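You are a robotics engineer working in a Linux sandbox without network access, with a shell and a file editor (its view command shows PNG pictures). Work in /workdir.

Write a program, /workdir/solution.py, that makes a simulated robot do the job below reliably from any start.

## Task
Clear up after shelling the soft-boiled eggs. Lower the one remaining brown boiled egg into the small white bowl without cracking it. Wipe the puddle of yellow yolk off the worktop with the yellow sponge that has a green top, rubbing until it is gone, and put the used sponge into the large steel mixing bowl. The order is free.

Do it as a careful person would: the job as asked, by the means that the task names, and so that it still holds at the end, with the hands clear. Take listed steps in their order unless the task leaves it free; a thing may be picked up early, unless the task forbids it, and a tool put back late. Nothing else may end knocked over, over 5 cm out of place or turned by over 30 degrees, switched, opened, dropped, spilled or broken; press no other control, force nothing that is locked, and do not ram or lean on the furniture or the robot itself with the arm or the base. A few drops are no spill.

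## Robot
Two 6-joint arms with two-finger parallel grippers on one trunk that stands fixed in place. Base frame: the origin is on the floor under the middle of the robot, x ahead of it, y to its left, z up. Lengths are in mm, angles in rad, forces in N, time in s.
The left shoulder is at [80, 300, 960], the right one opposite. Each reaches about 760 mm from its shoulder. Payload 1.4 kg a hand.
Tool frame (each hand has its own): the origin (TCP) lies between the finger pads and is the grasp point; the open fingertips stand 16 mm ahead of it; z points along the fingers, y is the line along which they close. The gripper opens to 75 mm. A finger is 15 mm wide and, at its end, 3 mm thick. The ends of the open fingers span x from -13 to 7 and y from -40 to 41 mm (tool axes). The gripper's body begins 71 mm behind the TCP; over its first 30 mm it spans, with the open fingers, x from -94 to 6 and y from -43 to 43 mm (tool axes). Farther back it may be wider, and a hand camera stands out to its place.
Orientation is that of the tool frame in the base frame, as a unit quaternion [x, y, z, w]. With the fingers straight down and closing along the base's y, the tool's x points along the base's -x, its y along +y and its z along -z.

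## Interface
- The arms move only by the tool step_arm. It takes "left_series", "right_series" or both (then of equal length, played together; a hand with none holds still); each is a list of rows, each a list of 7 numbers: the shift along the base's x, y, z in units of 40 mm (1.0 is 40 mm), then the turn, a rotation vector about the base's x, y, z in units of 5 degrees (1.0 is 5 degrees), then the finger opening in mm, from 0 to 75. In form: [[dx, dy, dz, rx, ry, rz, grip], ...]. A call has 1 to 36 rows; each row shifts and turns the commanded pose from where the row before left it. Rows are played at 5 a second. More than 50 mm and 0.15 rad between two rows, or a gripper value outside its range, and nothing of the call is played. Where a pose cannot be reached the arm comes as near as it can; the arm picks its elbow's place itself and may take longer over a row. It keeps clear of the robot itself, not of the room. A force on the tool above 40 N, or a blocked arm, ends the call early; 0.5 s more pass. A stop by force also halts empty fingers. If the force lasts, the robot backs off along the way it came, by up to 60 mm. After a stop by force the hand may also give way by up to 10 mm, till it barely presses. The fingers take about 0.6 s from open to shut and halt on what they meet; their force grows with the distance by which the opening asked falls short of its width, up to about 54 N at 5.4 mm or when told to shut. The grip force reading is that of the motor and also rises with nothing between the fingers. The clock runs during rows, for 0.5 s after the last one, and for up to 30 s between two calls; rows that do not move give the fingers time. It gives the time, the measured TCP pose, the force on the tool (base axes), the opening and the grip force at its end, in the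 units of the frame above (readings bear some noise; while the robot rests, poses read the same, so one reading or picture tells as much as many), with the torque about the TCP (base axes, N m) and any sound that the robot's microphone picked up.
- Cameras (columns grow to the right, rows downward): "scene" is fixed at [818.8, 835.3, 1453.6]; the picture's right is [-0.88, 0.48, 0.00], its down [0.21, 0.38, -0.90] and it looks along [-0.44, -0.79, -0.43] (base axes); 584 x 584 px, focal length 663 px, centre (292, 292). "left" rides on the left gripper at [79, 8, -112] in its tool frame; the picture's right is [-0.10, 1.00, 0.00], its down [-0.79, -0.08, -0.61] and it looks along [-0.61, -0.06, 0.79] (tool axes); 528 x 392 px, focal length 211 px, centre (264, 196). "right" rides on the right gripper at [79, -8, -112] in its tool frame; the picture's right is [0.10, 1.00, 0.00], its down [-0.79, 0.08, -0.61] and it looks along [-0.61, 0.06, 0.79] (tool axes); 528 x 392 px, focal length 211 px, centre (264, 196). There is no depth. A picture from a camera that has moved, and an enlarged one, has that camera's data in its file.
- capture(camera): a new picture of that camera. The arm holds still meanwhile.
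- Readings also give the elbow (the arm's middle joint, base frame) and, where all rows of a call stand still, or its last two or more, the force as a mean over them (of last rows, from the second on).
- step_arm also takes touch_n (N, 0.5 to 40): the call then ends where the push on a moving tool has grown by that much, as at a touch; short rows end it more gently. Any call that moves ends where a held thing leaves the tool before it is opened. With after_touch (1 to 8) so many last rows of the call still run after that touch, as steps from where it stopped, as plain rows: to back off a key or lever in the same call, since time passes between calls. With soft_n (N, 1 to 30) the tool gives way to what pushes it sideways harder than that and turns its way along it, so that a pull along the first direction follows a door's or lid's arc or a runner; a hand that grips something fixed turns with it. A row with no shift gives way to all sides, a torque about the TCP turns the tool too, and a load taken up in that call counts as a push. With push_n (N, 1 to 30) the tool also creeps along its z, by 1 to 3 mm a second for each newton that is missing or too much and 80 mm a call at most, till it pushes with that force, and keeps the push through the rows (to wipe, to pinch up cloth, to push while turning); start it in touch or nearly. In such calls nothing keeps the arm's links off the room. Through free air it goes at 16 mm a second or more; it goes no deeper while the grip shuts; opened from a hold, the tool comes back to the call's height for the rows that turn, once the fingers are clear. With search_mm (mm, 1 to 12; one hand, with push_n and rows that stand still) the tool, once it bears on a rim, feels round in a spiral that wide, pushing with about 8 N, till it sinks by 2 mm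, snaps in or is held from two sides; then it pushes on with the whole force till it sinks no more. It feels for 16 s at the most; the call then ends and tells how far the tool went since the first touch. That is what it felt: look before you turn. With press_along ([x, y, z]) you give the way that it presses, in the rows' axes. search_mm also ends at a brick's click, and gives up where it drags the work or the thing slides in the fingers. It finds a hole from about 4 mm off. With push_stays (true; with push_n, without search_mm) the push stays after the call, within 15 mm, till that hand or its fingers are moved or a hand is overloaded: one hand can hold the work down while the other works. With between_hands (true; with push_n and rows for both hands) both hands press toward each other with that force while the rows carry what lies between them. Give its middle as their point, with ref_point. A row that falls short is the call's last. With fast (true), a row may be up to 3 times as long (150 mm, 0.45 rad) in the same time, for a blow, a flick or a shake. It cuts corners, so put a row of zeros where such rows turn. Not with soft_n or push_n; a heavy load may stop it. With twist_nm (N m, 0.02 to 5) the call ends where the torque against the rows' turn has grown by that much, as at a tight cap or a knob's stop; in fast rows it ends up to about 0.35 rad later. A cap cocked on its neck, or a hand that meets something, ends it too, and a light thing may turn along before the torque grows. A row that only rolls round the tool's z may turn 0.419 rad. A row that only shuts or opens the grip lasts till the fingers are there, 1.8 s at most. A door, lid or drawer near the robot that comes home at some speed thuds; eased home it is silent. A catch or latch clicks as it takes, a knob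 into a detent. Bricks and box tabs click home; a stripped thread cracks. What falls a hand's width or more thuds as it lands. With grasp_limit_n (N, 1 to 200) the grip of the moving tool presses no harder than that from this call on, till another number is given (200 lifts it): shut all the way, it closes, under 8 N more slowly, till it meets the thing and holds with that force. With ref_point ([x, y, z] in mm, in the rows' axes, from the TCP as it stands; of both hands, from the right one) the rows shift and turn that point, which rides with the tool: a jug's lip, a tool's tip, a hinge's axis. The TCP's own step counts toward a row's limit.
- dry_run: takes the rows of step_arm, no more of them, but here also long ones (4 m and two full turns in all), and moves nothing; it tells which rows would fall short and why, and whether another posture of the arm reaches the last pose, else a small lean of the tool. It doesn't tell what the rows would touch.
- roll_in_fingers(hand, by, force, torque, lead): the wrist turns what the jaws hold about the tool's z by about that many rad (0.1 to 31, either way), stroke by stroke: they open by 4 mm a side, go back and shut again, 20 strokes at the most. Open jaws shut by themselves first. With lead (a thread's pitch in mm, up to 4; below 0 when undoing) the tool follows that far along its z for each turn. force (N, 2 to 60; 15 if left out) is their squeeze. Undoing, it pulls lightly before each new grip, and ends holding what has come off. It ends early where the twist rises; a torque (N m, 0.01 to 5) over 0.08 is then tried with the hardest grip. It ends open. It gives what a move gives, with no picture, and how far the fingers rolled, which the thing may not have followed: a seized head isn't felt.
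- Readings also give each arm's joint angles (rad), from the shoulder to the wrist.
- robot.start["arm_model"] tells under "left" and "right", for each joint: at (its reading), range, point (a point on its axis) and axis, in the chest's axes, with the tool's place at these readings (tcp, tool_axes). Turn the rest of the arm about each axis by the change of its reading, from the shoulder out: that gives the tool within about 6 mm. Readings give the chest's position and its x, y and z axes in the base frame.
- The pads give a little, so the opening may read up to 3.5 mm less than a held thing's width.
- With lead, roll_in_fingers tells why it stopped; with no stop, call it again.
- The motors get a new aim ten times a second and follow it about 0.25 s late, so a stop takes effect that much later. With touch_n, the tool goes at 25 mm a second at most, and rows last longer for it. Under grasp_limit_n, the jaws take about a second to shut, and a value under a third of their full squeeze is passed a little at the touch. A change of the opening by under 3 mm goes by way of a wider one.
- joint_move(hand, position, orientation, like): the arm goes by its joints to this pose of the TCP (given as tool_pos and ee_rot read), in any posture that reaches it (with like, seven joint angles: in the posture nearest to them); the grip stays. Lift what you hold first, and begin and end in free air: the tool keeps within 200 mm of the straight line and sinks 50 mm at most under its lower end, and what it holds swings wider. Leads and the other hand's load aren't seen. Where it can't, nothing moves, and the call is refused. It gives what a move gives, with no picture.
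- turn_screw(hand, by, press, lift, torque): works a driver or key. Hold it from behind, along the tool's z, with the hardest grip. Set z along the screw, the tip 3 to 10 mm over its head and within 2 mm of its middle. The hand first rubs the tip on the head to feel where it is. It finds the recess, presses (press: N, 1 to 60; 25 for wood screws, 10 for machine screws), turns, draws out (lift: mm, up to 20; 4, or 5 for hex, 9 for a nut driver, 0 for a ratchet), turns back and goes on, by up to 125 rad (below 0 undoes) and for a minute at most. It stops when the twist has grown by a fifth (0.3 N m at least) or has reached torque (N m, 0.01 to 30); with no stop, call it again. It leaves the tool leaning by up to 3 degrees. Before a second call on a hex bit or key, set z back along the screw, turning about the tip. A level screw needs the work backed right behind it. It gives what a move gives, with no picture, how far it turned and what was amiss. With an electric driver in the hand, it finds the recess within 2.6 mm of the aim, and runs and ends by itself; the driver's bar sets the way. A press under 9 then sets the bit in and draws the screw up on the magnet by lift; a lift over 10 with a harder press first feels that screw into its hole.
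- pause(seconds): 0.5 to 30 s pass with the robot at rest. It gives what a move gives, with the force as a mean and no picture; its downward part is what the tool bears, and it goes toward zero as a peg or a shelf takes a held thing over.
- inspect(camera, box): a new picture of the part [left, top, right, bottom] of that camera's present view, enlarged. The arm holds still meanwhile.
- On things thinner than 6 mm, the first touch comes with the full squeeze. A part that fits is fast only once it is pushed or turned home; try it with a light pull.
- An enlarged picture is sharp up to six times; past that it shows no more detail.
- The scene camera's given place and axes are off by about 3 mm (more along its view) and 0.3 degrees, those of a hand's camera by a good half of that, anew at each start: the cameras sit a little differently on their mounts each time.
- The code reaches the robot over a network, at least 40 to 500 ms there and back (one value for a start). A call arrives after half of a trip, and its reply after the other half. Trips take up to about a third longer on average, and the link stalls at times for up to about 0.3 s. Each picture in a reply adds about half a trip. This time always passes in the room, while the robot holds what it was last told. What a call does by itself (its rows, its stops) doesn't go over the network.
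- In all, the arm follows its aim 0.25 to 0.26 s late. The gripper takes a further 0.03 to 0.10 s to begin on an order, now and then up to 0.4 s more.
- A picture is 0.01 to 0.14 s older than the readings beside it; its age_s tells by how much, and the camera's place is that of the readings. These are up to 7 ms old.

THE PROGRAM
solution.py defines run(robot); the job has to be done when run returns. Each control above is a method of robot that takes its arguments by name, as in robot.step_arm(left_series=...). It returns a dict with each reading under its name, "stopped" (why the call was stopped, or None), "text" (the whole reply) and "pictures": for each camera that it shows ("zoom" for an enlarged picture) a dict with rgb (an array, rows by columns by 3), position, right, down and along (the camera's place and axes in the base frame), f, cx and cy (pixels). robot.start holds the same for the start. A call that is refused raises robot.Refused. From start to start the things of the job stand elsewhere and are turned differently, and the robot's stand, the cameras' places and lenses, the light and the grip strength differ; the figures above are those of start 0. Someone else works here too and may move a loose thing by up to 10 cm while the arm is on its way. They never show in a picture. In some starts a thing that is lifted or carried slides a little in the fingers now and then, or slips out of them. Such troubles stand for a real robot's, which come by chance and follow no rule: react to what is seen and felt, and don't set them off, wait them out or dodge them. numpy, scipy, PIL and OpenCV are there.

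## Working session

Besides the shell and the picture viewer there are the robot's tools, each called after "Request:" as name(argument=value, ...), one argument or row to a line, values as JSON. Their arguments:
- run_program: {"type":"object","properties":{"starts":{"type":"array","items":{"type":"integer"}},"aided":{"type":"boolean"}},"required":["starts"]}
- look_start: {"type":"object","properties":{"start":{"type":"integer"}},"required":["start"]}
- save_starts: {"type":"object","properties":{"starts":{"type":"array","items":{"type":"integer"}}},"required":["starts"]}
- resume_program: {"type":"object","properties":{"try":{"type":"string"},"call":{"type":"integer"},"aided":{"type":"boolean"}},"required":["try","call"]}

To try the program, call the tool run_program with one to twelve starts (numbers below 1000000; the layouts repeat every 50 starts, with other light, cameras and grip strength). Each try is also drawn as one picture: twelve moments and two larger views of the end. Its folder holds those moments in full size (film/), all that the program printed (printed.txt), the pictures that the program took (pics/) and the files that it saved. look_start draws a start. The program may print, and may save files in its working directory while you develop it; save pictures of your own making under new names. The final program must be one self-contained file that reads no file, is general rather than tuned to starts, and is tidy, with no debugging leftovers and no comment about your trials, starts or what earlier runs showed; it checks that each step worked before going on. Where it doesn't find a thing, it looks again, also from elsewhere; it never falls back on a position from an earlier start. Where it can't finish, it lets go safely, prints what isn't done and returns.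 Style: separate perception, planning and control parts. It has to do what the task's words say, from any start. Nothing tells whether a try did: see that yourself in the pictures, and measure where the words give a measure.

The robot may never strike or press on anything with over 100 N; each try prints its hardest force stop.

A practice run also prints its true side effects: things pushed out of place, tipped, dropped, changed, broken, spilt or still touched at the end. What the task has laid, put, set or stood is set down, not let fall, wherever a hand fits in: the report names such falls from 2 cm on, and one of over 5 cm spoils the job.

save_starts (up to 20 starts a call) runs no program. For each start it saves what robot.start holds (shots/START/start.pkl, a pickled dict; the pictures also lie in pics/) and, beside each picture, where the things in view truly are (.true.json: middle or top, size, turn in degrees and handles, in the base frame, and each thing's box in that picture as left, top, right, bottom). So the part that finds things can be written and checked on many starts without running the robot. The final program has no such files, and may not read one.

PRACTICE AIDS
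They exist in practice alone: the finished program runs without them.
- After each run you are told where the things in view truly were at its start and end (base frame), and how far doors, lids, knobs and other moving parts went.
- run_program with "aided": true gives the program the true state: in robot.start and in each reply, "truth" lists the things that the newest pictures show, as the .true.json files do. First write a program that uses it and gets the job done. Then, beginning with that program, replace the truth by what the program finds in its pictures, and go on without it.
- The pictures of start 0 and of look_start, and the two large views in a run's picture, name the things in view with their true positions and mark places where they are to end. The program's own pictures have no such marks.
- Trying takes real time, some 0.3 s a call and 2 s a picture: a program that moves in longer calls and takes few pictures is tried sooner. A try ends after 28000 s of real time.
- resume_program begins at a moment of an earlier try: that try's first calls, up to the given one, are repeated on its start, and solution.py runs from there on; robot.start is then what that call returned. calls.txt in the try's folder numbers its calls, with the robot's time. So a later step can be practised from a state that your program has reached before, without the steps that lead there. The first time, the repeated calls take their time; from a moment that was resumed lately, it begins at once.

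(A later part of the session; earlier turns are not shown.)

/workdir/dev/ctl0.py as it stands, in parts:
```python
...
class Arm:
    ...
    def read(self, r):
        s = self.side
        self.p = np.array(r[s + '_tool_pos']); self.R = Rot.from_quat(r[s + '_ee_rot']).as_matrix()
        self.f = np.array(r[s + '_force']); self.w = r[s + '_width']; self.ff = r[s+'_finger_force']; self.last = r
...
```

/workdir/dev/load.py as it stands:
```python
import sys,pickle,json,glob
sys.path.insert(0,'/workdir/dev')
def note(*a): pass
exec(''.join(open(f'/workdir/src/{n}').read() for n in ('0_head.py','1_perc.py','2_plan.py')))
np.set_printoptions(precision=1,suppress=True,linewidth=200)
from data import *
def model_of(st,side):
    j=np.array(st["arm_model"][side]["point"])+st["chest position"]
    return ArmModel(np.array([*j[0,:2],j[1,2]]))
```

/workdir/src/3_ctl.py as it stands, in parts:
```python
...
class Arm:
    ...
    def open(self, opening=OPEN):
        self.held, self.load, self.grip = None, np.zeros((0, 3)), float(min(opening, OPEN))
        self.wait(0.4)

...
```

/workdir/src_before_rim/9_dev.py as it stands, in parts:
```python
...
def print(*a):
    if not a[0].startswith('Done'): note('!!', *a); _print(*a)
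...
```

View /workdir/m.png

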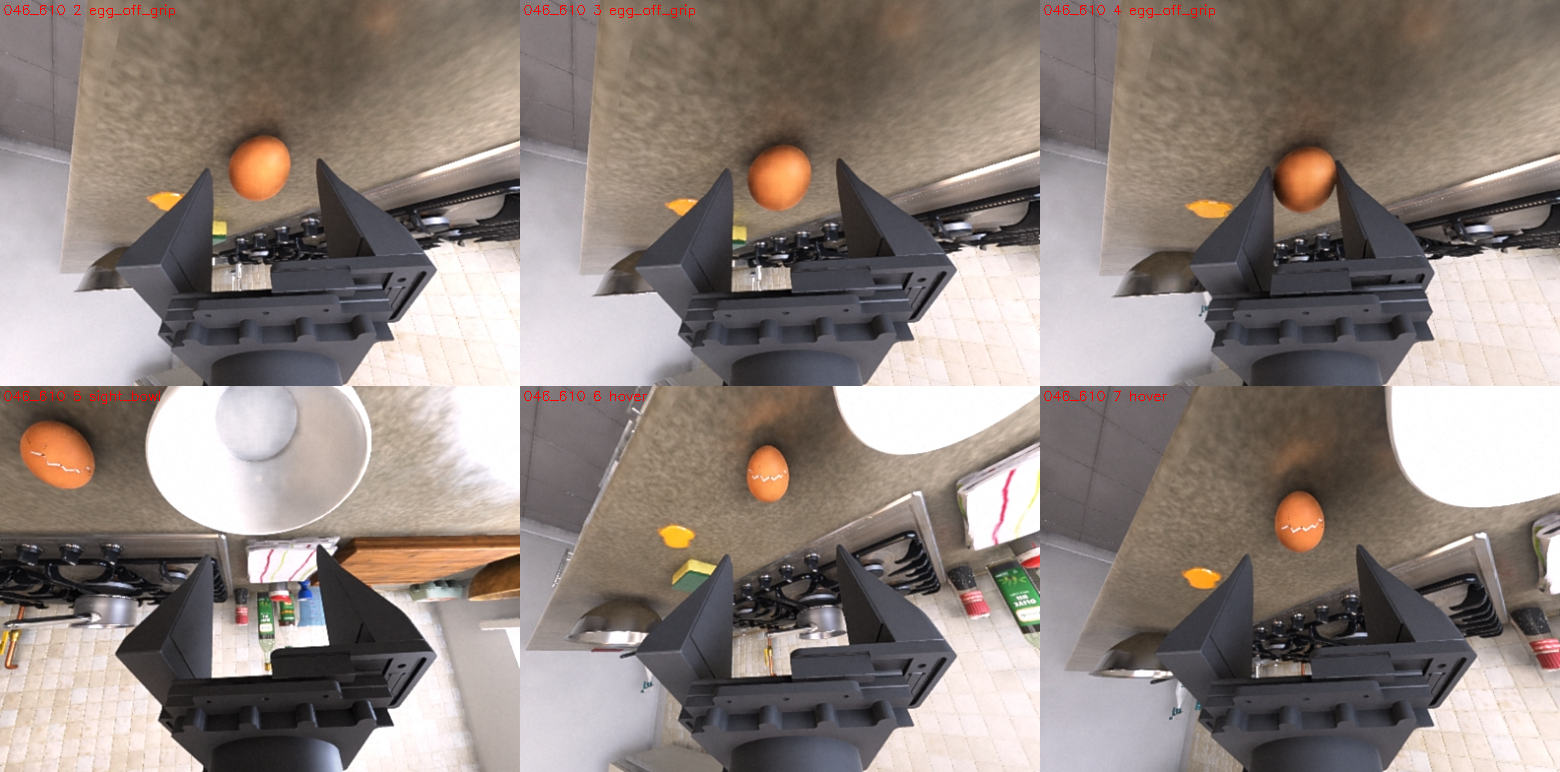

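```bash
cd /workdir && cat > egggrip.py <<'EOF'
import glob,re,sys,numpy as np
rows=[]
for d in sorted(glob.glob('runs/0*_start*')):
    if int(d[5:8])<int(sys.argv[1]): continue
    try: L=open(d+'/log.txt').read().split('\n')
    except: continue
    for i,l in enumerate(L):
        if l.startswith('egg held') and 'pick_up<attempt' in L[i+1] and '|' in L[i+1]:
            held=np.array(re.findall(r'-?\d+\.?\d*',l),float)
            prev=[x for x in L[:i] if 'wait<close' in x][-1]
            def parse(x):
                h=int(re.search(r' h(-?\d+) t(\d+)',x).group(1)); t=int(re.search(r' h(-?\d+) t(\d+)',x).group(2))
                y=int(re.search(r'\] y(-?\d+)',x).group(1))
                tool=np.array(re.search(r'tool \[(.*?)\]',x).group(1).split(),float)
                w=float(re.search(r' w(\d+\.?\d*) (\d+\.?\d*)',x).group(1)); f=float(re.search(r' w(\d+\.?\d*) (\d+\.?\d*)',x).group(2))
                return h,t,y,tool,w,f
            a=parse(prev); b=parse(L[i+1])
            later=[x for x in L[i+2:] if ' l ' in x[:8] and '|' in x]
            k=next((j for j,x in enumerate(later) if 'set_down' in x),0)
            c=parse(later[k])
            obl=(a[2]-a[0]+90)%180-90
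            obl2=(b[2]-b[0]+90)%180-90
            obl3=(c[2]-c[0]+90)%180-90
            print(d[5:],'t',a[1],'obl',obl,obl2,obl3,'w',a[4],b[4],c[4],'f',b[5],'seen',held,'true',a[3],b[3],c[3], '<<<' if abs((obl3-obl+90)%180-90)>12 else '')
EOF
python3 egggrip.py 28
```

```text
029_start13 t 23 obl -14 -46 -10 w 43.2 42.9 42.9 f 14.3 seen [-1.9  0.9  7.8] true [-9.  0. 13.] [-10.  -1.  13.] [-9.  3. 11.] 
029_start27 t 20 obl -2 -46 -7 w 43.2 42.9 42.9 f 14.4 seen [-1.8  0.7 10.3] true [ 3.  5. 14.] [ 2.  3. 14.] [ 2.  0. 16.] 
029_start31 t 32 obl -12 -63 5 w 44.9 44.6 44.6 f 13.6 seen [-2.4  0.   9.1] true [ 1.  0. 13.] [ 1. -1. 14.] [ 1. -1. 11.] <<<
029_start35 t 33 obl -64 73 65 w 53.5 53.2 53.2 f 14.1 seen [-0.9  1.   9.3] true [-6. -5.  8.] [-6. -4.  9.] [-6. -2.  7.] <<<
029_start36 t 26 obl -7 -44 -9 w 42.9 42.5 42.5 f 16.5 seen [-3.3  0.2  8.8] true [-11.  -3.  12.] [-12.  -5.  13.] [-10.  -1.   9.] 
029_start37 t 17 obl 21 4 6 w 42.4 42.4 42.4 f 10.4 seen [-1.4 -1.6  6.5] true [-3.  1. 13.] [-5.  0. 14.] [-4. -2. 14.] <<<
029_start38 t 29 obl -13 -57 -12 w 44.2 44.2 44.2 f 11.0 seen [-3.6 -0.1  8.2] true [-3. -2.  7.] [-4. -4.  8.] [-6.  1.  7.] 
029_start39 t 32 obl -10 -51 -23 w 43.9 43.7 42.5 f 9.3 seen [-4.   1.4  8.7] true [-3. -1.  7.] [-4. -3.  8.] [-5.  5.  7.] <<<
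029_start74 t 32 obl 58 57 40 w 53.5 53.2 51.2 f 14.1 seen [-0.6  0.9  8.4] true [1. 1. 4.] [-1.  1.  5.] [-2. -1.  9.] <<<
032_start28 t 26 obl -39 -71 -42 w 44.2 44.2 43.2 f 11.0 seen [-1.1  2.2  4.1] true [-7. -2.  6.] [-8. -3.  6.] [-7. -2.  6.] 
034_start124 t 41 obl 55 49 8 w 52.1 50.6 50.6 f 15.5 seen [-1.7 -0.6 10.5] true [0. 1. 8.] [-4.  1. 10.] [-3.  1. 12.] <<<
034_start24 t 38 obl 55 64 10 w 50.8 50.6 50.6 f 14.5 seen [0.8 4.4 9.9] true [-5.  2. 16.] [-5.  3. 17.] [-5. -1. 18.] <<<
034_start50 t 17 obl -5 -33 -4 w 42.8 42.6 42.6 f 14.8 seen [ 0.4 -0.6  8.9] true [ 0. -1. 14.] [-2. -2. 15.] [-2. -1. 15.] 
034_start51 t 29 obl -8 -39 -15 w 42.9 42.5 42.5 f 10.9 seen [-4.2  0.8  8.1] true [-10.   2.  11.] [-11.   0.  12.] [-8.  2. 11.] 
034_start52 t 47 obl -24 -83 -43 w 46.3 46.0 45.0 f 14.8 seen [-0.4 -0.1  9.7] true [ 6.  3. 13.] [ 5.  0. 14.] [ 9. -4. 12.] <<<
034_start53 t 26 obl -11 -42 19 w 43.7 43.3 43.3 f 13.3 seen [-3.5  1.4  9.4] true [-6. -1.  8.] [-7. -3.  9.] [-6.  1.  9.] <<<
034_start54 t 26 obl -9 -41 -9 w 43.6 43.6 43.6 f 9.0 seen [-1.7  1.9  8.3] true [-2.  1. 14.] [-3.  0. 15.] [-3. -2. 14.] 
034_start55 t 26 obl -14 -61 18 w 43.7 43.7 42.3 f 9.3 seen [-1.8 -0.8  7.9] true [-2.  0. 11.] [-3. -2. 12.] [-5. -2. 14.] <<<
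034_start56 t 42 obl -25 -72 6 w 45.3 45.0 44.1 f 13.3 seen [1.  1.5 5.9] true [-6. -3.  8.] [-5. -4.  9.] [-6.  1.  5.] <<<
034_start57 t 29 obl -18 -31 -35 w 43.8 43.8 43.8 f 8.6 seen [-0.5  0.1  9.2] true [-2.  0. 11.] [-5. -2. 11.] [-4.  1. 12.] <<<
034_start58 t 35 obl -21 -67 7 w 46.1 45.8 45.8 f 15.2 seen [-5.6  0.9  5. ] true [-7.  1.  7.] [-8. -1.  8.] [-7. -1.  6.] <<<
034_start63 t 23 obl -17 -51 -10 w 44.7 44.7 44.7 f 10.7 seen [-1.2  1.5  7.2] true [-4.  1.  9.] [-4.  0.  9.] [-3.  5.  7.] 
035_start159 t 35 obl -12 -71 4 w 45.0 44.8 44.8 f 14.6 seen [-6.9 -3.   7. ] true [-10.  -1.   7.] [-10.  -4.   8.] [-6.  0.  5.] <<<
035_start160 t 26 obl -23 -65 -22 w 45.1 44.9 44.9 f 10.3 seen [-1.5  1.7  7.6] true [-8. -2. 10.] [-9. -4. 12.] [-8.  4.  8.] 
035_start161 t 30 obl -23 -72 -24 w 46.4 46.0 46.0 f 14.9 seen [0.9 2.9 8.5] true [-2. -1.  9.] [-2. -2. 10.] [-1.  0.  7.] 
035_start162 t 27 obl -24 -44 -17 w 45.4 45.1 45.1 f 10.8 seen [1.6 0.6 9.5] true [ 4.  6. 17.] [ 3.  3. 18.] [ 2.  0. 19.] 
035_start164 t 23 obl -38 -43 -66 w 45.5 45.5 45.5 f 11.1 seen [-4.2  1.3  3.4] true [-1.  0.  4.] [-2. -2.  4.] [-6. -1.  7.] <<<
035_start165 t 20 obl 2 -29 0 w 43.5 43.5 43.5 f 8.4 seen [-0.2  1.1  7.3] true [-2.  1. 11.] [-3.  0. 12.] [-3. -2. 10.] 
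035_start166 t 38 obl -29 -89 -16 w 45.6 45.4 45.4 f 11.6 seen [-6.8 -1.8  9.3] true [5. 2. 1.] [4. 0. 2.] [ 4. -2.  4.] <<<
035_start167 t 29 obl -9 -47 -11 w 44.8 44.5 44.5 f 14.3 seen [-4.4 -0.8  9.4] true [-7.  0.  7.] [-8. -1.  8.] [-5.  4.  4.] 
035_start168 t 26 obl -14 -63 -34 w 43.1 42.2 42.2 f 13.0 seen [-2.2  0.2  7.3] true [-5.  1. 15.] [-7. -1. 17.] [-4. -2. 15.] <<<
035_start169 t 38 obl -11 -47 -6 w 44.8 44.5 44.5 f 13.4 seen [-6.3 -0.1  6.4] true [ 7.  1. 11.] [ 6. -1. 11.] [10. -6. 12.] 
035_start170 t 32 obl -19 -59 4 w 44.8 44.5 44.5 f 13.5 seen [-6.6 -0.7  3.3] true [-4.  1.  3.] [-5. -2.  4.] [-4. -1.  4.] <<<
035_start171 t 26 obl -1 -39 15 w 43.5 43.2 43.2 f 14.6 seen [-4.4 -0.4  7. ] true [-4.  1. 11.] [-4.  1. 11.] [-5.  0. 11.] <<<
036_start222 t 22 obl -13 -5 -34 w 44.7 44.5 44.5 f 15.4 seen [-2.9  0.7  5.5] true [1. 2. 8.] [-1.  0.  8.] [ 0. -2.  9.] <<<
036_start223 t 23 obl -2 -46 -15 w 42.9 42.6 42.0 f 15.7 seen [-1.9  1.1  7.9] true [-14.  -1.  11.] [-14.  -3.  12.] [-14.   5.   7.] <<<
036_start225 t 23 obl -20 -57 -15 w 43.3 42.9 42.9 f 16.6 seen [-1.1  1.7  7. ] true [-4. -1. 13.] [-5. -1. 13.] [-5. -2. 14.] 
036_start226 t 32 obl -30 -69 21 w 47.0 47.0 47.0 f 11.2 seen [-2.7  1.2  7.1] true [0. 2. 6.] [-1.  0.  7.] [-2.  3.  6.] <<<
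036_start227 t 20 obl -7 -49 -10 w 44.0 44.0 43.7 f 10.2 seen [-0.4 -0.   7.9] true [ 3.  5. 12.] [ 2.  4. 13.] [ 2.  0. 13.] 
036_start228 t 26 obl -3 -36 14 w 42.8 42.5 42.5 f 14.4 seen [-5.3  2.7  7.6] true [-9. -2. 10.] [-10.  -3.  10.] [-9.  1.  9.] <<<
036_start229 t 23 obl -33 -62 -14 w 43.5 43.2 43.2 f 16.0 seen [-0.9  1.6  8.9] true [-3.  0. 13.] [-4. -2. 13.] [-5. -1. 13.] <<<
036_start230 t 29 obl -4 -9 -12 w 42.7 42.7 42.4 f 10.7 seen [-1.3  1.6  7.3] true [-7.  0. 12.] [-8. -2. 13.] [-7. -2. 10.] 
036_start231 t 33 obl -32 -79 68 w 45.0 44.8 44.3 f 14.0 seen [-1.   0.9  7.8] true [ 4.  1. 12.] [ 3. -1. 13.] [ 5. -3. 11.] <<<
036_start232 t 26 obl -2 -34 -6 w 43.1 42.9 42.9 f 15.9 seen [0.7 0.3 5.5] true [ 2.  4. 13.] [ 1.  2. 14.] [ 0. -1. 14.] 
036_start233 t 38 obl -18 -65 10 w 45.0 44.8 44.8 f 14.4 seen [-4.3 -1.4  9. ] true [ 3.  3. 11.] [ 3.  1. 13.] [ 2. -2. 14.] <<<
036_start234 t 32 obl -14 -47 -7 w 44.8 44.5 44.5 f 14.3 seen [-4.3  1.   6.9] true [-4. -3.  4.] [-4. -6.  5.] [-2.  3. -3.] 
038_start313 t 24 obl -5 -53 -7 w 45.1 44.8 44.8 f 13.7 seen [-0.4 -1.7  7.8] true [-4.  1. 10.] [-5. -1. 11.] [-3.  2.  8.] 
039_start402 t 47 obl -21 -58 2 w 45.4 45.2 45.0 f 14.7 seen [-3.7  3.7  4.3] true [-1.  1. 12.] [-1. -1. 14.] [ 0. -5. 12.] <<<
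039_start406 t 38 obl -34 -75 -8 w 47.9 47.9 47.9 f 13.6 seen [-4.1  1.1  5.8] true [-8. -3.  1.] [-8. -5.  2.] [-10.  -2.  -4.] <<<
039_start413 t 23 obl -16 -55 -11 w 44.2 44.2 44.2 f 14.3 seen [0.7 1.7 5.4] true [-3.  1.  8.] [-4.  0.  9.] [-3.  5.  6.] 
039_start421 t 26 obl -6 -36 -11 w 43.1 42.8 42.8 f 14.4 seen [-1.   1.3  7.7] true [-3.  2. 16.] [-4.  0. 17.] [-4. -2. 16.] 
039_start424 t 38 obl 49 54 10 w 52.4 52.0 52.0 f 14.3 seen [-0.1  0.   6.8] true [1. 1. 5.] [-1.  2.  6.] [0. 1. 8.] <<<
039_start431 t 29 obl -19 -49 54 w 43.7 43.7 43.7 f 8.4 seen [-2.8  1.1  5.3] true [-6.  1. 17.] [-7. -1. 17.] [-6. -3. 15.] <<<
039_start463 t 23 obl -13 -54 -13 w 44.0 43.8 43.8 f 14.0 seen [-1.7  0.4  9.7] true [-6.  1. 11.] [-7. -1. 12.] [-6.  4.  9.] 
040_start402 t 47 obl -27 -74 69 w 45.6 45.4 44.8 f 15.4 seen [1.6 3.5 9.3] true [ 5.  2. 16.] [ 4.  0. 18.] [ 5. -4. 18.] <<<
040_start406 t 35 obl -56 83 -12 w 49.5 49.2 49.2 f 14.0 seen [-2.9  1.1  7.3] true [-5. -3.  1.] [-5. -4.  1.] [-6. -2. -2.] <<<
040_start416 t 38 obl -29 -68 29 w 45.1 44.9 44.9 f 11.0 seen [-1.7 -0.2 10.7] true [ 4.  1. 12.] [ 2. -1. 13.] [ 1. -1. 15.] <<<
040_start419 t 39 obl -12 -68 35 w 44.6 44.4 44.4 f 13.5 seen [-2.8 -1.5 12.1] true [10.  1. 19.] [ 9. -1. 21.] [10. -6. 21.] <<<
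040_start427 t 17 obl -11 -48 -9 w 42.7 42.5 42.1 f 14.6 seen [-0.4 -0.1  6.4] true [-1.  5. 15.] [-2.  3. 16.] [-3. -2. 17.] 
040_start452 t 44 obl -30 -76 -5 w 46.8 46.3 44.9 f 14.2 seen [ 1.2 -0.4  6.9] true [ 6.  2. 18.] [ 5.  0. 20.] [11. -3. 18.] <<<
041_start427 t 20 obl -18 -57 -35 w 43.3 43.0 42.5 f 13.8 seen [-1.2 -0.6  8.8] true [ 0.  5. 16.] [-1.  3. 17.] [-1.  4. 17.] <<<
041_start427 t 20 obl -12 -41 -9 w 42.9 42.7 42.6 f 14.1 seen [-3.1 -0.4  6.9] true [-4.  5. 16.] [-4.  3. 17.] [-4. -1. 17.] 
041_start452 t 45 obl -29 -71 -50 w 46.8 46.5 46.1 f 14.5 seen [ 2.  -0.7  8.1] true [ 8.  3. 18.] [ 8. -1. 19.] [11. -4. 18.] <<<
041_start456 t 39 obl -44 81 -21 w 49.2 49.0 49.0 f 14.4 seen [0.4 2.6 9.2] true [-5. -3.  4.] [-4. -5.  5.] [16. -2.  7.] <<<
041_start466 t 38 obl -19 -73 -5 w 45.2 45.1 45.1 f 11.3 seen [-4.1  1.5  8.8] true [3. 2. 9.] [ 3.  0. 11.] [3. 2. 9.] <<<
041_start466 t 41 obl -6 -41 3 w 43.3 43.0 43.0 f 16.4 seen [-7.3  1.6  6.8] true [0. 0. 7.] [ 0. -2.  8.] [-1. -2. 10.] 
041_start483 t 38 obl -28 -70 -32 w 45.0 44.8 44.8 f 14.1 seen [-2.8  0.6  9.4] true [ 3.  3. 13.] [ 2.  0. 15.] [ 3.  2. 13.] 
041_start483 t 38 obl 76 78 84 w 43.9 43.9 43.9 f 10.0 seen [-6.6  0.8  8.7] true [-1.  2. 12.] [-2.  0. 14.] [-1. -2. 14.] 
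041_start502 t 48 obl -21 -74 75 w 45.7 45.7 45.7 f 15.5 seen [2.  0.1 3.1] true [10.  3.  8.] [ 8. -1. 11.] [11. -3.  9.] <<<
041_start74 t 22 obl -24 -11 -13 w 44.9 44.8 44.8 f 14.6 seen [-1.5  0.9  4.9] true [-6.  2.  8.] [-8.  1.  9.] [-5. -1.  8.] 
044_start610 t 30 obl -22 -74 -76 w 45.1 45.1 45.1 f 11.0 seen [-2.1  3.6  8.3] true [-11.  -2.  11.] [-11.  -3.  11.] [-10.   2.  10.] <<<
044_start612 t 26 obl -7 -4 6 w 45.4 45.2 45.2 f 10.9 seen [-3.3 -0.3  8.3] true [ 4.  5. 14.] [ 4.  4. 15.] [ 1.  0. 14.] <<<
046_start58 t 36 obl -30 -79 25 w 46.7 46.7 46.7 f 9.6 seen [-1.2  0.8  8.8] true [-3.  1. 12.] [-4. -2. 13.] [-3. -1. 10.] <<<
046_start610 t 30 obl -27 -79 62 w 45.1 45.1 34.2 f 11.3 seen [-3.7  2.3  9.3] true [-9. -2. 10.] [-11.  -3.  12.] [23898. -1306. 56641.] <<<
046_start621 t 26 obl -17 -47 -21 w 43.3 42.9 42.9 f 15.0 seen [-2.3  0.3  6.9] true [-1.  2. 12.] [-3.  0. 12.] [-2. -1. 13.] 
046_start652 t 47 obl -28 -80 -19 w 45.8 45.4 45.4 f 15.6 seen [3.5 0.4 3.5] true [10.  2.  8.] [ 8. -1. 10.] [11. -4.  8.] 
```

```bash
cd /workdir && sed -n 1,200p src/1_perc.py
```

```text
# ======================================================================================
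# Perception
# ======================================================================================

class View:
    """A picture with its camera's geometry and two colour measures that ignore brightness."""

    def __init__(self, picture):
        self.rgb = np.ascontiguousarray(picture["rgb"], dtype=np.uint8)
        self.origin = np.array(picture["position"], float)
        self.axes = np.array([picture[key] for key in ("right", "down", "along")], float)
        self.focal = float(picture["f"])
        self.middle = np.array([picture["cx"], picture["cy"]]) - 0.5
        self.size = np.array(self.rgb.shape[1::-1])
        smooth = cv2.GaussianBlur(self.rgb.astype(np.float32) / 255, (0, 0), 0.7)
        self.value = smooth.max(axis=2)
        scale = np.maximum(self.value, 0.15)
        self.redness = (smooth[..., 0] - smooth[..., 1]) / scale
        self.yellowness = (smooth[..., 1] - smooth[..., 2]) / scale
        self.clear = np.ones(self.value.shape, bool)  # not hidden by the camera's own hand or its load

    def turn(self, matrix, pivot):
        self.origin = pivot + matrix @ (self.origin - pivot)
        self.axes = self.axes @ matrix.T

    def project(self, points):
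        local = (points - self.origin) @ self.axes.T
        return local[..., :2] / np.maximum(local[..., 2:], 1.0) * self.focal + self.middle

    def rays(self, pixels):
        return unit((pixels - self.middle) / self.focal @ self.axes[:2] + self.axes[2])

    def on_level(self, pixels, height):
        rays = self.rays(pixels)
        return self.origin + rays * (height - self.origin[2]) / np.minimum(rays[..., 2:], -1e-3)

    def box_round(self, points):
        """Left, top, right and bottom of the part of the picture that shows these points."""
        pixels = self.project(points).clip(0, self.size)
        return [int(edge) for edge in (*pixels.min(axis=0), *pixels.max(axis=0))]

    def shows(self, pixels, border=0):
        return np.all((pixels >= border) & (pixels <= self.size - 1 - border), axis=-1)

    def sees(self, points):
        """1 for each point that is in plain view, else 0."""
        return sample(self.clear, self.project(points))

    def silhouette(self, points):
        """The part of the picture that the convex hull of these points covers."""
        points = points[(points - self.origin) @ self.axes[2] > 20]
        mask = np.zeros(self.value.shape, np.uint8)
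        if len(points):
            cv2.fillConvexPoly(mask, cv2.convexHull(self.project(points).round().astype(np.int32)), 1)
        return mask > 0


def sample(image, pixels):
    return map_coordinates(image, [pixels[..., 1], pixels[..., 0]], output=np.float32, order=1)


def egg_colour(view):
    return ((view.redness > 0.21) & (view.yellowness > 0.06) & (view.yellowness < 0.42)
            & (view.redness + view.yellowness > 0.42))


def yolk_colour(view):
    return (view.redness > 0.13) & (view.yellowness > 0.44) & (view.redness + view.yellowness > 0.66)


def green_colour(view):
    return (view.redness < -0.1) & (view.yellowness > 0.02)


def foam_colour(view):
    pale = (view.value > 0.88) & (view.yellowness > 0.25) & (view.redness < 0.12)  # in full light
    return pale | (view.yellowness > 0.36) & (view.yellowness < 0.6) & (view.redness < 0.25)


def sponge_colour(view):
    both = (green_colour(view) | foam_colour(view)).astype(np.uint8)
    return cv2.morphologyEx(both, cv2.MORPH_CLOSE, disc(3)) > 0


def blobs(mask, least, opening=3):
    """The connected patches of a mask, the largest first, each as a mask."""
    mask = mask.astype(np.uint8)
    if opening:
        mask = cv2.morphologyEx(mask, cv2.MORPH_OPEN, disc(opening))
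    count, labels, stats, _ = cv2.connectedComponentsWithStats(mask)
    order = sorted(range(1, count), key=lambda i: -stats[i, cv2.CC_STAT_AREA])
    return [labels == i for i in order[:40] if stats[i, cv2.CC_STAT_AREA] >= least]


def disc(size):
    return cv2.getStructuringElement(cv2.MORPH_ELLIPSE, (size, size))


def grown(mask, pixels):
    return cv2.dilate(mask.astype(np.uint8), disc(2 * pixels + 1)) > 0


def pixels_of(mask):
    return np.argwhere(mask)[:, ::-1].astype(float)


# ---- Convex things, by their outline

BEARINGS = circle(48)[:, :2]


def outline(pixels):
    """How far a set of pixels extends along each bearing."""
    return (pixels @ BEARINGS.T).max(axis=0)


def egg_surface():
    along, around = grid(np.linspace(0, math.pi, 21), np.linspace(0, 2 * math.pi, 28, endpoint=False)).T
    girth = np.sin(along) * (1 - 0.1 * np.cos(along))
    return np.column_stack([np.cos(along), girth * np.cos(around), girth * np.sin(around)]) * EGG_HALF


def sponge_surface(low, high, corner=8.0, edge=2.0):
    """The rounded corners of the sponge's slice between two heights."""
    points = []
    for sx, sy, angle in grid((-1, 1), (-1, 1), np.linspace(0, math.pi / 2, 5)):
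        for z, radius in ((low, corner - edge), (low + edge, corner), (high - edge, corner), (high, corner - edge)):
            points.append([sx * (SPONGE_HALF[0] - corner + radius * math.cos(angle)),
                           sy * (SPONGE_HALF[1] - corner + radius * math.sin(angle)), z])
    return np.array(points)


EGG_SURFACE = egg_surface()
SPONGE_SURFACE = sponge_surface(-SPONGE_HALF[2], SPONGE_HALF[2])
SCOURER_SURFACE = sponge_surface(SPONGE_HALF[2] - SCOURER, SPONGE_HALF[2])
FOAM_SURFACE = sponge_surface(-SPONGE_HALF[2], SPONGE_HALF[2] - SCOURER)


def fit_outline(view, parts, height, rest=np.eye(3), yaws=(0, 45, 90, 135), lean=1.5, turn=math.inf):
    """Fit a body that rests with its middle at about this height to (mask, surface) pairs.

    Gives the thing, if it fits at all, and the misfit in mm. Where the picture's border cuts an
    outline, that stretch is left out. The body may `lean` and `turn` from its `rest` by about so many degrees.
    """
    seen = []
    for mask, surface in parts:
        pixels = pixels_of(mask)
        whole = view.shows(pixels[(pixels @ BEARINGS.T).argmax(axis=0)], 2)
        seen.append((outline(pixels) + 0.3, whole, surface @ rest.T))
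    if seen[0][1].mean() < 0.5:
        return None, math.inf
    pixels = pixels_of(parts[0][0])
    ray = view.rays(pixels.mean(axis=0))
    spread = np.linalg.norm(view.rays(pixels) - ray, axis=1).max()
    middle = seen[0][2].mean(axis=0)
    distance = 0.85 * np.linalg.norm(seen[0][2] - middle, axis=1).max() / spread
    start = view.origin + ray * distance - middle
    mm_per_pixel = distance * (ray @ view.axes[2]) ** 1.5 / view.focal
    noise = 1.2 + 0.8 / mm_per_pixel

    def axes(v):
        return rotation(np.radians([v[4], v[5], 0.0])) @ yawed(v[3])

    def gaps(v):
        turned = axes(v).T
        return np.concatenate([(outline(view.project(surface @ turned + v[:3])) - extent)[whole]
                               for extent, whole, surface in seen])

    def residuals(v):
        ratio = gaps(v) / noise
        return np.concatenate([ratio / (1 + ratio ** 2) ** 0.25, [(v[2] - height) / 3.0, v[3] / turn], v[4:] / lean])

    best = min((least_squares(residuals, [*start, yaw, 0.0, 0.0], max_nfev=30, ftol=1e-3) for yaw in yaws),
               key=lambda fit: fit.cost).x
    misfit = np.abs(gaps(best)).mean() * mm_per_pixel + max(abs(best[2] - height) - 10, 0) / 8
    return (Thing(best[:3], axes(best) @ rest), misfit) if misfit < 4.5 else (None, math.inf)


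def may_lie_on_worktop(view, mask, height, reach):
    """Whether a patch fits a thing at this height that extends over (least, most) from its middle."""
    pixels = pixels_of(mask)
    ray = view.rays(pixels.mean(axis=0))
    spread = np.linalg.norm(view.rays(pixels) - ray, axis=1).max()
    places = view.origin + np.outer(np.linspace(*reach, 40) / spread, ray)
    return np.any(in_work_area(places) & (np.abs(places[:, 2] - height) < 22))


def egg_patches(view):
    yolk = grown(yolk_colour(view), 1)
    tint = view.redness + 0.5 * view.yellowness  # strong on the shaded side
    glow = tint * view.value  # strong on the lit side
    for rough in blobs(egg_colour(view) & ~yolk, 50, opening=5):
        near = grown(rough, 2 + int(0.1 * math.sqrt(rough.sum())))
        around = grown(near, 3) & ~near
        shaded, lit = (measure > 0.5 * (np.percentile(measure[rough], 60) + max(np.median(measure[around]), floor))
                       for measure, floor in ((tint, 0.2), (glow, 0.1)))
        yield from blobs(near & (shaded | lit) & ~yolk, 50, opening=5)[:1]


def find_egg(view, level=WORKTOP):
```

```bash
cd /workdir && ls -d runs/0*_start* | wc -l; grep -l -E "left the tool|lost what" runs/0*_start*/printed.txt runs/0*_start*/log.txt 2>/dev/null | sed 's/\/[a-z]*.txt//' | sort -u | while read d; do echo "$d: $(cat $d/printed.txt $d/log.txt 2>/dev/null | grep -E 'left the tool|lost what' | tail -2 | head -1 | cut -c1-230)"; done
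```

```text
190
runs/004_start1: 76.8 right  p [550.4  18.2 928.9] err [ 0.7 -2.3  5.9] [ 0.2 -0.2 -0.4] f [8.4 5.1 2.3] w 48.6 5.3 stopped in row 2 (right hand): the held thing left the tool; the commanded pose is now the measured one [] {'stopped in row 2 (righ
runs/009_start1: grip 61.9 [620.0, 381.9, 925.9] 24.8 0.7 [3.7, 0.6, 0.6] None stopped in row 1 (left hand): the held thing left the tool; the commanded pose is now the measured one [[584.0, 383.0, 929.0], [608.0, 382.0, 934.0]]
runs/014_start13: 397 r travel<stand_by 14 [ 564.9   -5.3 1032.3] h48 t52 lag [-116  -59  -46] F9 w24.6 0.1 | [602 -15 933] y78 960.0 tool [ 67 -34  76] {'stopped in row 5 (right hand)': 'the held thing left the tool; the commanded pose is now the 
runs/017_start13: 412 r travel<stand_by 20 [ 564.8    1.6 1013.7] h44 t43 lag [-116  -28   -8] F7 w16.2 0.0 | [595  -9 930] y68 955.0 tool [ 47 -27  72] {'stopped in row 8 (right hand)': 'the held thing left the tool; the commanded pose is now the 
runs/022_start39: 1071 r travel<pull_free 11 [567.7 -57.1 998.1] h-12 t51 lag [ 8 -2  7] F4 w0.7 0.1 | [679 -66 918] y-22 936.0 tool [ -7  12 137] {'stops so far': '2, the hardest at 40 N', 'stopped in row 10 (right hand)': 'the held thing left the
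runs/027_start24: 654 r shift<pull 2 [595.4 -55.9 962. ] h4 t53 lag [-10  -1  19] F5 w0.0 41.2 | [690 -91 931] y-15 955.0 tool [-29 -42  93] {'stopped in row 1 (right hand)': 'the held thing left the tool; the commanded pose is now the measured one
runs/029_start24: 307 r travel<pull_free 10 [557.  -50.4 989.7] h1 t55 lag [ 17 -27   5] F4 w0.0 41.6 | [712 -56 951] y-35 996.0 tool [-57  -8 149] {'stopped in row 1 (right hand)': 'the held thing left the tool; the commanded pose is now the measu
runs/030_start124: EXP 6 30 50.0 w0 3.5 [': the held thing left the tool'] [': the held thing left the tool'] 0.0 [684.0, -63.0, 925.0]
runs/030_start224: EXP 14 30 50.0 w0 2.2 [(24, 2.0)] [(49, 1.7), ' the held thing left the tool;'] 0.0 [677.0, -92.0, 918.0]
runs/030_start24: EXP 14 12 50.0 w0 3.9 [(18, 3.2)] [(31, 2.5), ' the held thing left the tool;'] 0.0 [684.0, -65.0, 924.0]
runs/030_start274: EXP 6 12 200.0 w0 3.6 [(28, 3.7)] [(18, 0.3), ' the held thing left the tool;'] 0.3 [693.0, -51.0, 929.0]
runs/030_start324: EXP 6 12 200.0 w0 3.4 [(18, 2.9)] [(43, 2.6), ' the held thing left the tool;'] 0.0 [689.0, -60.0, 929.0]
runs/031_start24: EXP 5 28 200.0 w0 8.5 [': the held thing left the tool'] [': the held thing left the tool'] 0.0 [685.0, -63.0, 927.0]
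runs/046_start610: 35 l travel<sight_bowl 21 [ 534.8  239.  1009.5] h-34 t30 lag [-34 145  34] F12 w34.2 0.0 | [  6231  -4929 -59998] y-152  tool [23898 -1306 56641] {'heard': 'crash', 'stopped in row 12 (left hand)': 'the held thing left the tool; 
```

```bash
cd /workdir && cat > slides.py <<'EOF'
import glob,re,sys,numpy as np
for d in sorted(glob.glob('runs/0*_start*')):
    if int(d[5:8])<int(sys.argv[1]): continue
    try: L=open(d+'/log.txt').read().split('\n')
    except: continue
    ws=[];on=False
    for l in L:
        if ' l pick_up<attempt' in l: on=True; ws=[]
        if on and ' l ' in l[:8]:
            if 'open<' in l:
                on=False
                w=[x[0] for x in ws]
                if w and max(w)-min(w)>0.8: print(d[5:],' '.join(f'{n}:{a}/{f}{t}' for a,f,n,t in ws[:5]), ws[-1][0])
                continue
            m=re.search(r' w(\d+\.?\d*) (\d+\.?\d*)',l); t=re.search(r'tool (\[.*?\])',l)
            ws.append((float(m.group(1)),m.group(2),l.split()[2][:8],t.group(1) if t else ''))
EOF
python3 slides.py 15
```

```text
017_start20 pick_up<:44.1/11.0[-4 -1 13] travel<s:43.2/13.6[-6 -1 11] go_over_:43.2/13.6[-6 -1 12] reach<se:43.2/13.5[-7  0 12] reach<se:43.2/14.0[-6  0 12] 43.2
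027_start39 pick_up<:44.5/14.9[-3 -3  7] travel<s:43.7/10.2[-6  3  3] go_over_:43.7/9.9[-8  6  1] reach<se:43.7/10.0[-4  6  5] reach<se:43.7/10.1[-4  6  5] 43.5
029_start39 pick_up<:43.7/9.3[-4 -3  8] travel<s:42.5/13.0[-9  3  5] go_over_:42.5/12.6[-21   6  -6] reach<se:42.5/12.6[-5  5  7] reach<se:42.5/12.1[-7  6  7] 42.5
029_start74 pick_up<:53.2/14.1[-1  1  5] travel<s:51.2/15.3[-2 -1  8] go_over_:51.2/15.1[-2 -1  7] reach<se:51.2/14.9[-2 -1  9] reach<se:51.2/14.7[-1 -2  9] 51.2
032_start28 pick_up<:44.2/11.0[-8 -3  6] travel<s:44.2/10.9[-7  1  1] shift<cl:44.2/10.3[-8  1  1] wait<clo:44.2/11.1[-8  1  1] recover<:44.2/11.1[-7  2  1] 43.2
034_start52 pick_up<:46.0/14.8[ 5  0 14] travel<s:46.0/15.0[ 7 -4 12] go_over_:46.0/14.6[ 9 -4 12] reach<se:45.0/9.6[ 9 -4 12] reach<se:45.0/9.9[ 9 -4 13] 45.0
034_start55 pick_up<:43.7/9.3[-3 -2 12] travel<s:42.3/13.9[-5 -2 13] go_over_:42.3/13.5[-5 -2 13] reach<se:42.3/13.5[-5 -2 14] reach<se:42.3/13.7[-5 -2 14] 42.3
034_start56 pick_up<:45.0/13.3[-5 -4  9] travel<s:44.1/15.2[-5 -2  5] go_over_:44.1/15.0[-4  1  5] reach<se:44.1/14.7[-6  1  5] reach<se:44.1/14.6[-6  1  5] 44.1
036_start223 pick_up<:42.6/15.7[-14  -3  12] travel<s:42.0/12.3[-16   2   5] go_over_:42.0/11.3[-13   4   8] reach<se:42.0/12.1[-14   5   7] reach<se:42.0/11.9[-13   4   7] 41.8
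039_start406 pick_up<:47.9/13.6[-8 -5  2] travel<s:47.9/13.6[-9 -1 -3] go_over_:47.9/13.3[-8 -1 -4] reach<se:47.9/13.3[-10  -2  -4] reach<se:47.9/13.4[-10  -1  -4] 46.9
040_start452 pick_up<:46.3/14.2[ 5  0 20] travel<s:44.9/15.0[ 7 -4 19] go_over_:44.9/15.3[11 -4 18] reach<se:44.9/15.5[11 -3 18] reach<se:44.9/14.5[11 -4 18] 44.9
046_start610 pick_up<:45.1/11.3[-11  -3  12] travel<s:34.2/0.0[23898 -1306 56641] wait<clo:16.2/0.1[24083 -1480 56559] wait<clo:0.0/29.3[23895 -1310 56643] wait<clo:0.0/28.7[24000 -1346 56597] 0.0
```

```bash
cd /workdir && grep -oh "'heard': '[^']*'" runs/0*_start*/log.txt | sort | uniq -c; cat depth.py; for n in 034 035 036 039 040 041 044 045 046; do python3 depth.py $n; done
```

```text
      3 'heard': 'crash'
      1 'heard': 'thud'
exec(open('dev/load.py').read())
import re,os
rows=[]
for f in sorted(glob.glob(f'/workdir/runs/{sys.argv[1]}*/log.txt')):
    L=open(f).read().split('\n'); R=[l for l in L if ' r rub<wipe' in l]
    if not R: continue
    i=L.index(R[0]); ws=[]
    for a,b in zip(L[:i],L[1:i]):
        if ' r wait<close<pick_up' in a and 'wait<close' not in b: ws.append(round(float(re.search(r' w([\d.]+)',a).group(1))))
    vs=[int(l.split()[1]) for l in L[i:] if l.startswith('  view') and 'sight_bowl' in l]
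    if not vs: continue
    v=pickle.load(open(os.path.dirname(f)+f'/view{vs[0]:02d}.pkl','rb'))
    if not v['held']: continue
    c,A=v['held']; tips=hand_points(40)[0]
    up=A[:,2]*-np.sign(A[2,2]); cl=((tips-c)@up).min()+16
    V=View(v); P,Ax=v['pose']; cov=covered_by(V,Thing(P+Ax@c,Ax@A),0)
    m=max(blobs(sponge_colour(V),200),key=lambda m:(m&cov).sum()); px=pixels_of(m); top=px[np.abs(px[:,0]-px[:,0].mean())<3]; q=top[top[:,1].argmin()]
    o=(V.origin-P)@Ax; r=V.rays(q)@Ax; al=A[:,0]*np.sign(A[:,0]@(c-o)); s=((c-o)@al-48)/(r@al); seen=((tips-(o+s*r))@up).min()
    rows.append((seen,f"{f.split('/')[3].replace('start','')} t{np.degrees(np.arccos(abs(A[2,2]))):.0f} plan{cl:.0f} seen{seen:.0f} w{ws} end{re.search(r' w([0-9]+)',R[-1]).group(1)} F{max(int(re.search(r' F([0-9]+)',l).group(1)) for l in R)}"))
rows.sort(); print(len(rows)); print('\n'.join(r[1] for r in rows[:12]))
12
034_58 t46 plan4 seen3 w[33, 52] end48 F14
034_56 t45 plan12 seen10 w[34, 48] end45 F17
034_124 t50 plan11 seen11 w[33, 45] end45 F10
034_53 t29 plan13 seen13 w[43] end40 F11
034_50 t33 plan16 seen15 w[43] end39 F16
034_54 t28 plan15 seen16 w[42] end39 F13
034_63 t35 plan17 seen17 w[41] end37 F12
034_52 t53 plan17 seen19 w[40] end37 F12
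034_57 t45 plan15 seen19 w[43] end40 F17
034_55 t37 plan20 seen19 w[35] end34 F9
034_51 t45 plan20 seen20 w[37] end40 F16
034_24 t49 plan20 seen23 w[36] end30 F14
12
035_170 t51 plan11 seen14 w[31, 42] end38 F6
035_166 t48 plan15 seen15 w[45] end41 F14
035_161 t37 plan15 seen15 w[42] end39 F8
035_168 t33 plan16 seen15 w[42] end39 F13
035_160 t46 plan16 seen16 w[42] end39 F14
035_162 t48 plan14 seen16 w[44] end41 F7
035_171 t29 plan15 seen17 w[45] end40 F10
035_159 t39 plan17 seen17 w[42] end38 F13
035_165 t28 plan17 seen18 w[42] end39 F9
035_169 t49 plan17 seen18 w[41] end38 F12
035_167 t45 plan20 seen19 w[36] end35 F16
035_164 t53 plan20 seen25 w[39] end33 F17
12
036_223 t40 plan8 seen8 w[50] end46 F7
036_226 t34 plan12 seen10 w[27, 27, 27, 45] end42 F16
036_227 t28 plan13 seen13 w[44] end39 F9
036_225 t35 plan14 seen15 w[43] end37 F15
036_228 t29 plan15 seen15 w[43] end36 F15
036_229 t28 plan18 seen15 w[38] end38 F13
036_233 t49 plan13 seen15 w[45] end41 F14
036_232 t28 plan14 seen16 w[45] end41 F8
036_222 t45 plan17 seen18 w[41] end37 F14
036_230 t41 plan18 seen19 w[38] end35 F14
036_234 t39 plan18 seen19 w[40] end37 F15
036_231 t53 plan17 seen22 w[39] end31 F6
7
039_421 t28 plan13 seen10 w[43] end40 F14
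039_431 t50 plan11 seen11 w[34, 47] end44 F5
039_406 t48 plan14 seen13 w[45] end42 F15
039_413 t33 plan17 seen15 w[41] end38 F14
039_463 t35 plan16 seen16 w[41] end37 F16
039_424 t47 plan18 seen18 w[41] end38 F13
039_402 t53 plan18 seen18 w[41] end38 F16
0

0

2
044_612 t46 plan15 seen15 w[44] end44 F8
044_610 t47 plan22 seen20 w[35] end31 F15
0

4
046_652 t52 plan2 seen2 w[49] end45 F15
046_58 t46 plan1 seen2 w[52] end49 F12
046_621 t28 plan5 seen4 w[50] end46 F9
046_610 t47 plan5 seen5 w[49] end48 F11
```

```bash
cd /workdir && grep -n -A48 "r reach<pick_up" runs/046_start652/log.txt | cut -c1-210 | head -80
```

```text
131:162 r reach<pick_up 8 [658.7 -79.4 932.7] h45 t52 lag [ 1  0 -1] F8 w74.9 0.0 | [671 -69 916] y44 932.0 tool [ 3 -1 23] 
132-163 r shift<settle 1 [661.6 -79.  933.7] h45 t53 lag [-1  0 -8] F2 w74.9 0.2 | [671 -69 916] y44 932.0 tool [ 6  1 22] 
133-164 r shift<settle 2 [659.4 -79.3 920.8] h45 t52 lag [-1  0 -1] F3 w74.9 0.0 | [671 -69 916] y44 932.0 tool [-6 -1 15] 
134-165 r shift<close 3 [659.3 -79.2 920.6] h45 t52 lag [0 0 0] F3 w74.9 0.0 | [671 -69 916] y44 932.0 tool [-6 -1 15] 
135-168 r wait<close<pick_up 2 [660.6 -78.  920.8] h45 t53 lag [-2 -1 -1] F6 w49.9 5.2 | [674 -69 916] y45 932.0 tool [-6 -3 16] 
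136-169 r wait<close<pick_up 2 [660.7 -78.2 921. ] h45 t52 lag [-2 -1 -1] F4 w49.3 6.2 | [674 -69 916] y45 932.0 tool [-6 -3 16] 
137-172 r shift<pick_up 8 [611.8 -79.5 935.6] h45 t51 lag [-1  0 12] F10 w49.3 5.9 | [625 -70 929] y45 947.0 tool [-5 -3 17] 
138-dragging True
139-173 r travel<stand_by 5 [ 645.9 -100.3  969.2] h30 t53 lag [ 1 -4 -2] F14 w49.3 5.7 | [661 -91 964] y32 980.0 tool [-7  0 17] 
140-renewed aim [-0.1 -2.9 -2.7]
141-178 l travel<watch_yolk 16 [ 451.6  138.8 1119.2] h-22 t40 lag [ 2 -4 -1] F5 w54.4 0.0 | [701 431 928] y-12  tool [ 28 364 226] 
142-  view 18 look_at_yolk offsets [ 0.1  2.1 -0.5  1.7]
143-  view 19 look_at_yolk offsets [ 0.1  2.1 -0.5  1.7]
144-late match [658.   18.3 900. ]
145-  view 20 look_at_yolk offsets [ 0.1  2.1 -0.6  1.7]
146-  view 21 look_at_yolk offsets [ 0.1  2.1 -0.6  1.7]
147-smears 5649 seen 1.00
148-184 r travel<rub 13 [638.9  36.5 966. ] h30 t53 lag [-1  1 -5] F8 w49.3 6.2 | [657  42 959] y30 976.0 tool [-5 -4 19] 
149-187 r reach<rub 9 [645.8  41.7 922.5] h30 t54 lag [ -4   0 -11] F8 w49.3 5.6 | [664  46 916] y31 932.0 tool [-5 -5 18] 
150-188 r shift<touch_down 4 [646.7  42.2 921.8] h30 t55 lag [ -7  -2 -19] F10 w49.3 6.8 | [664  47 916] y31 933.0 tool [-5 -4 18] 
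151-196 r rub<wipe 44 [659.1  49.2 923.2] h29 t56 lag [-44 -25  31] F7 w49.3 6.0 | [677  54 917] y31 934.0 tool [-5 -5 18] {'stops so far': '1, the hardest at 40 N', 'stopped in row 34 (right hand)': 'the force
152-200 l travel<park 16 [ 278.4  359.9 1065.4] h16 t15 lag [-1 -2 -2] F2 w54.4 0.0 | [701 431 928] y-12  tool [-375  -48  243] {'stops so far': '1, the hardest at 40 N'}
153-!! Setback: stopped in row 34 (right hand): the force on the tool passed its limit at 40 N (the readings are from after the stop); the commanded pose is now the measured one
154-201 r wait<close<recover 2 [659.   49.3 923.4] h29 t56 lag [0 0 0] F6 w49.3 5.7 | [677  55 917] y31 934.0 tool [-5 -4 19] {'stops so far': '1, the hardest at 40 N'}
155-204 r recover<succeeds 9 [ 627.2   30.  1007.2] h30 t54 lag [ 2  2 11] F8 w49.3 5.5 | [ 645   36 1000] y31 1017.0 tool [-5 -4 19] {'stops so far': '1, the hardest at 40 N'}
156-renewed aim [ 0.5  1.1 10.3]
157-209 r travel<stand_by 14 [ 645.3 -130.1  957.2] h29 t51 lag [ 1 -2 10] F4 w49.3 6.1 | [ 661 -121  951] y30 968.0 tool [-7  0 18] {'stops so far': '1, the hardest at 40 N'}
158-renewed aim [ 1.4 -1.   9.9]
159-214 l travel<watch_yolk 16 [ 449.4  140.1 1119.2] h-21 t40 lag [ 4 -5 -1] F6 w54.4 0.0 | [701 431 928] y-12  tool [ 22 363 229] {'stops so far': '1, the hardest at 40 N'}
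160-  view 22 look_at_yolk offsets [ 0.1  2.1 -0.6  1.7]
161-  view 23 look_at_yolk offsets [ 0.1  2.1 -0.6  1.7]
162-late match None
163-  view 24 look_at_yolk offsets [ 0.1  2.2 -0.6  1.7]
164-  view 25 look_at_yolk offsets [ 0.1  2.2 -0.6  1.7]
165-smears 3902 seen 0.96
166-220 r travel<rub 13 [662.9  -4.2 961.1] h30 t53 lag [-1  1 -5] F9 w49.3 5.7 | [681   1 955] y31 971.0 tool [-6 -4 18] {'stops so far': '1, the hardest at 40 N'}
167-222 r reach<rub 8 [675.6   3.7 922.7] h30 t54 lag [ -2   1 -11] F8 w49.3 6.0 | [693   8 916] y32 932.0 tool [-5 -5 18] {'stops so far': '1, the hardest at 40 N'}
168-224 r shift<touch_down 3 [676.7   4.  922.3] h30 t55 lag [ -5   0 -20] F14 w49.3 6.0 | [694   9 917] y31 933.0 tool [-6 -4 17] {'stops so far': '1, the hardest at 40 N'}
169-228 r rub<wipe 44 [675.1   2.8 923. ] h30 t54 lag [-26 -14  31] F5 w49.3 6.1 | [693   8 917] y31 933.0 tool [-6 -4 18] {'stops so far': '2, the hardest at 40 N', 'stopped in row 16 (right hand)': 'the force
170-232 l travel<park 16 [ 277.3  361.8 1066. ] h16 t15 lag [ 0 -4 -3] F3 w54.4 0.0 | [701 431 928] y-12  tool [-375  -52  245] {'stops so far': '2, the hardest at 40 N'}
171-!! Setback: stopped in row 16 (right hand): the force on the tool passed its limit at 40 N (the readings are from after the stop); the commanded pose is now the measured one
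172-233 r wait<close<recover 2 [675.    2.8 923. ] h30 t54 lag [0 0 0] F3 w49.3 6.1 | [693   8 917] y31 933.0 tool [-6 -4 18] {'stops so far': '2, the hardest at 40 N'}
173-236 r recover<succeeds 10 [ 642.9  -12.6 1001.2] h30 t52 lag [ 0  0 16] F3 w49.3 5.9 | [661  -6 993] y31 1010.0 tool [-5 -3 20] {'stops so far': '2, the hardest at 40 N'}
174-renewed aim [-0.4  1.3 -1.7]
175-240 r travel<stand_by 11 [ 644.3 -120.3  980. ] h29 t51 lag [ 2 -2 10] F9 w49.3 6.2 | [ 660 -111  973] y31 990.0 tool [-6  0 19] {'stops so far': '2, the hardest at 40 N'}
176-renewed aim [ 2.2 -1.6 10.3]
177-245 l travel<watch_yolk 16 [ 449.2  141.2 1121. ] h-21 t40 lag [ 4 -6 -3] F10 w54.4 0.0 | [701 431 928] y-12  tool [ 22 361 233] {'stops so far': '2, the hardest at 40 N'}
178-  view 26 look_at_yolk offsets [ 0.2  2.2 -0.6  1.7]
179-  view 27 look_at_yolk offsets [ 0.2  2.2 -0.6  1.7]
```

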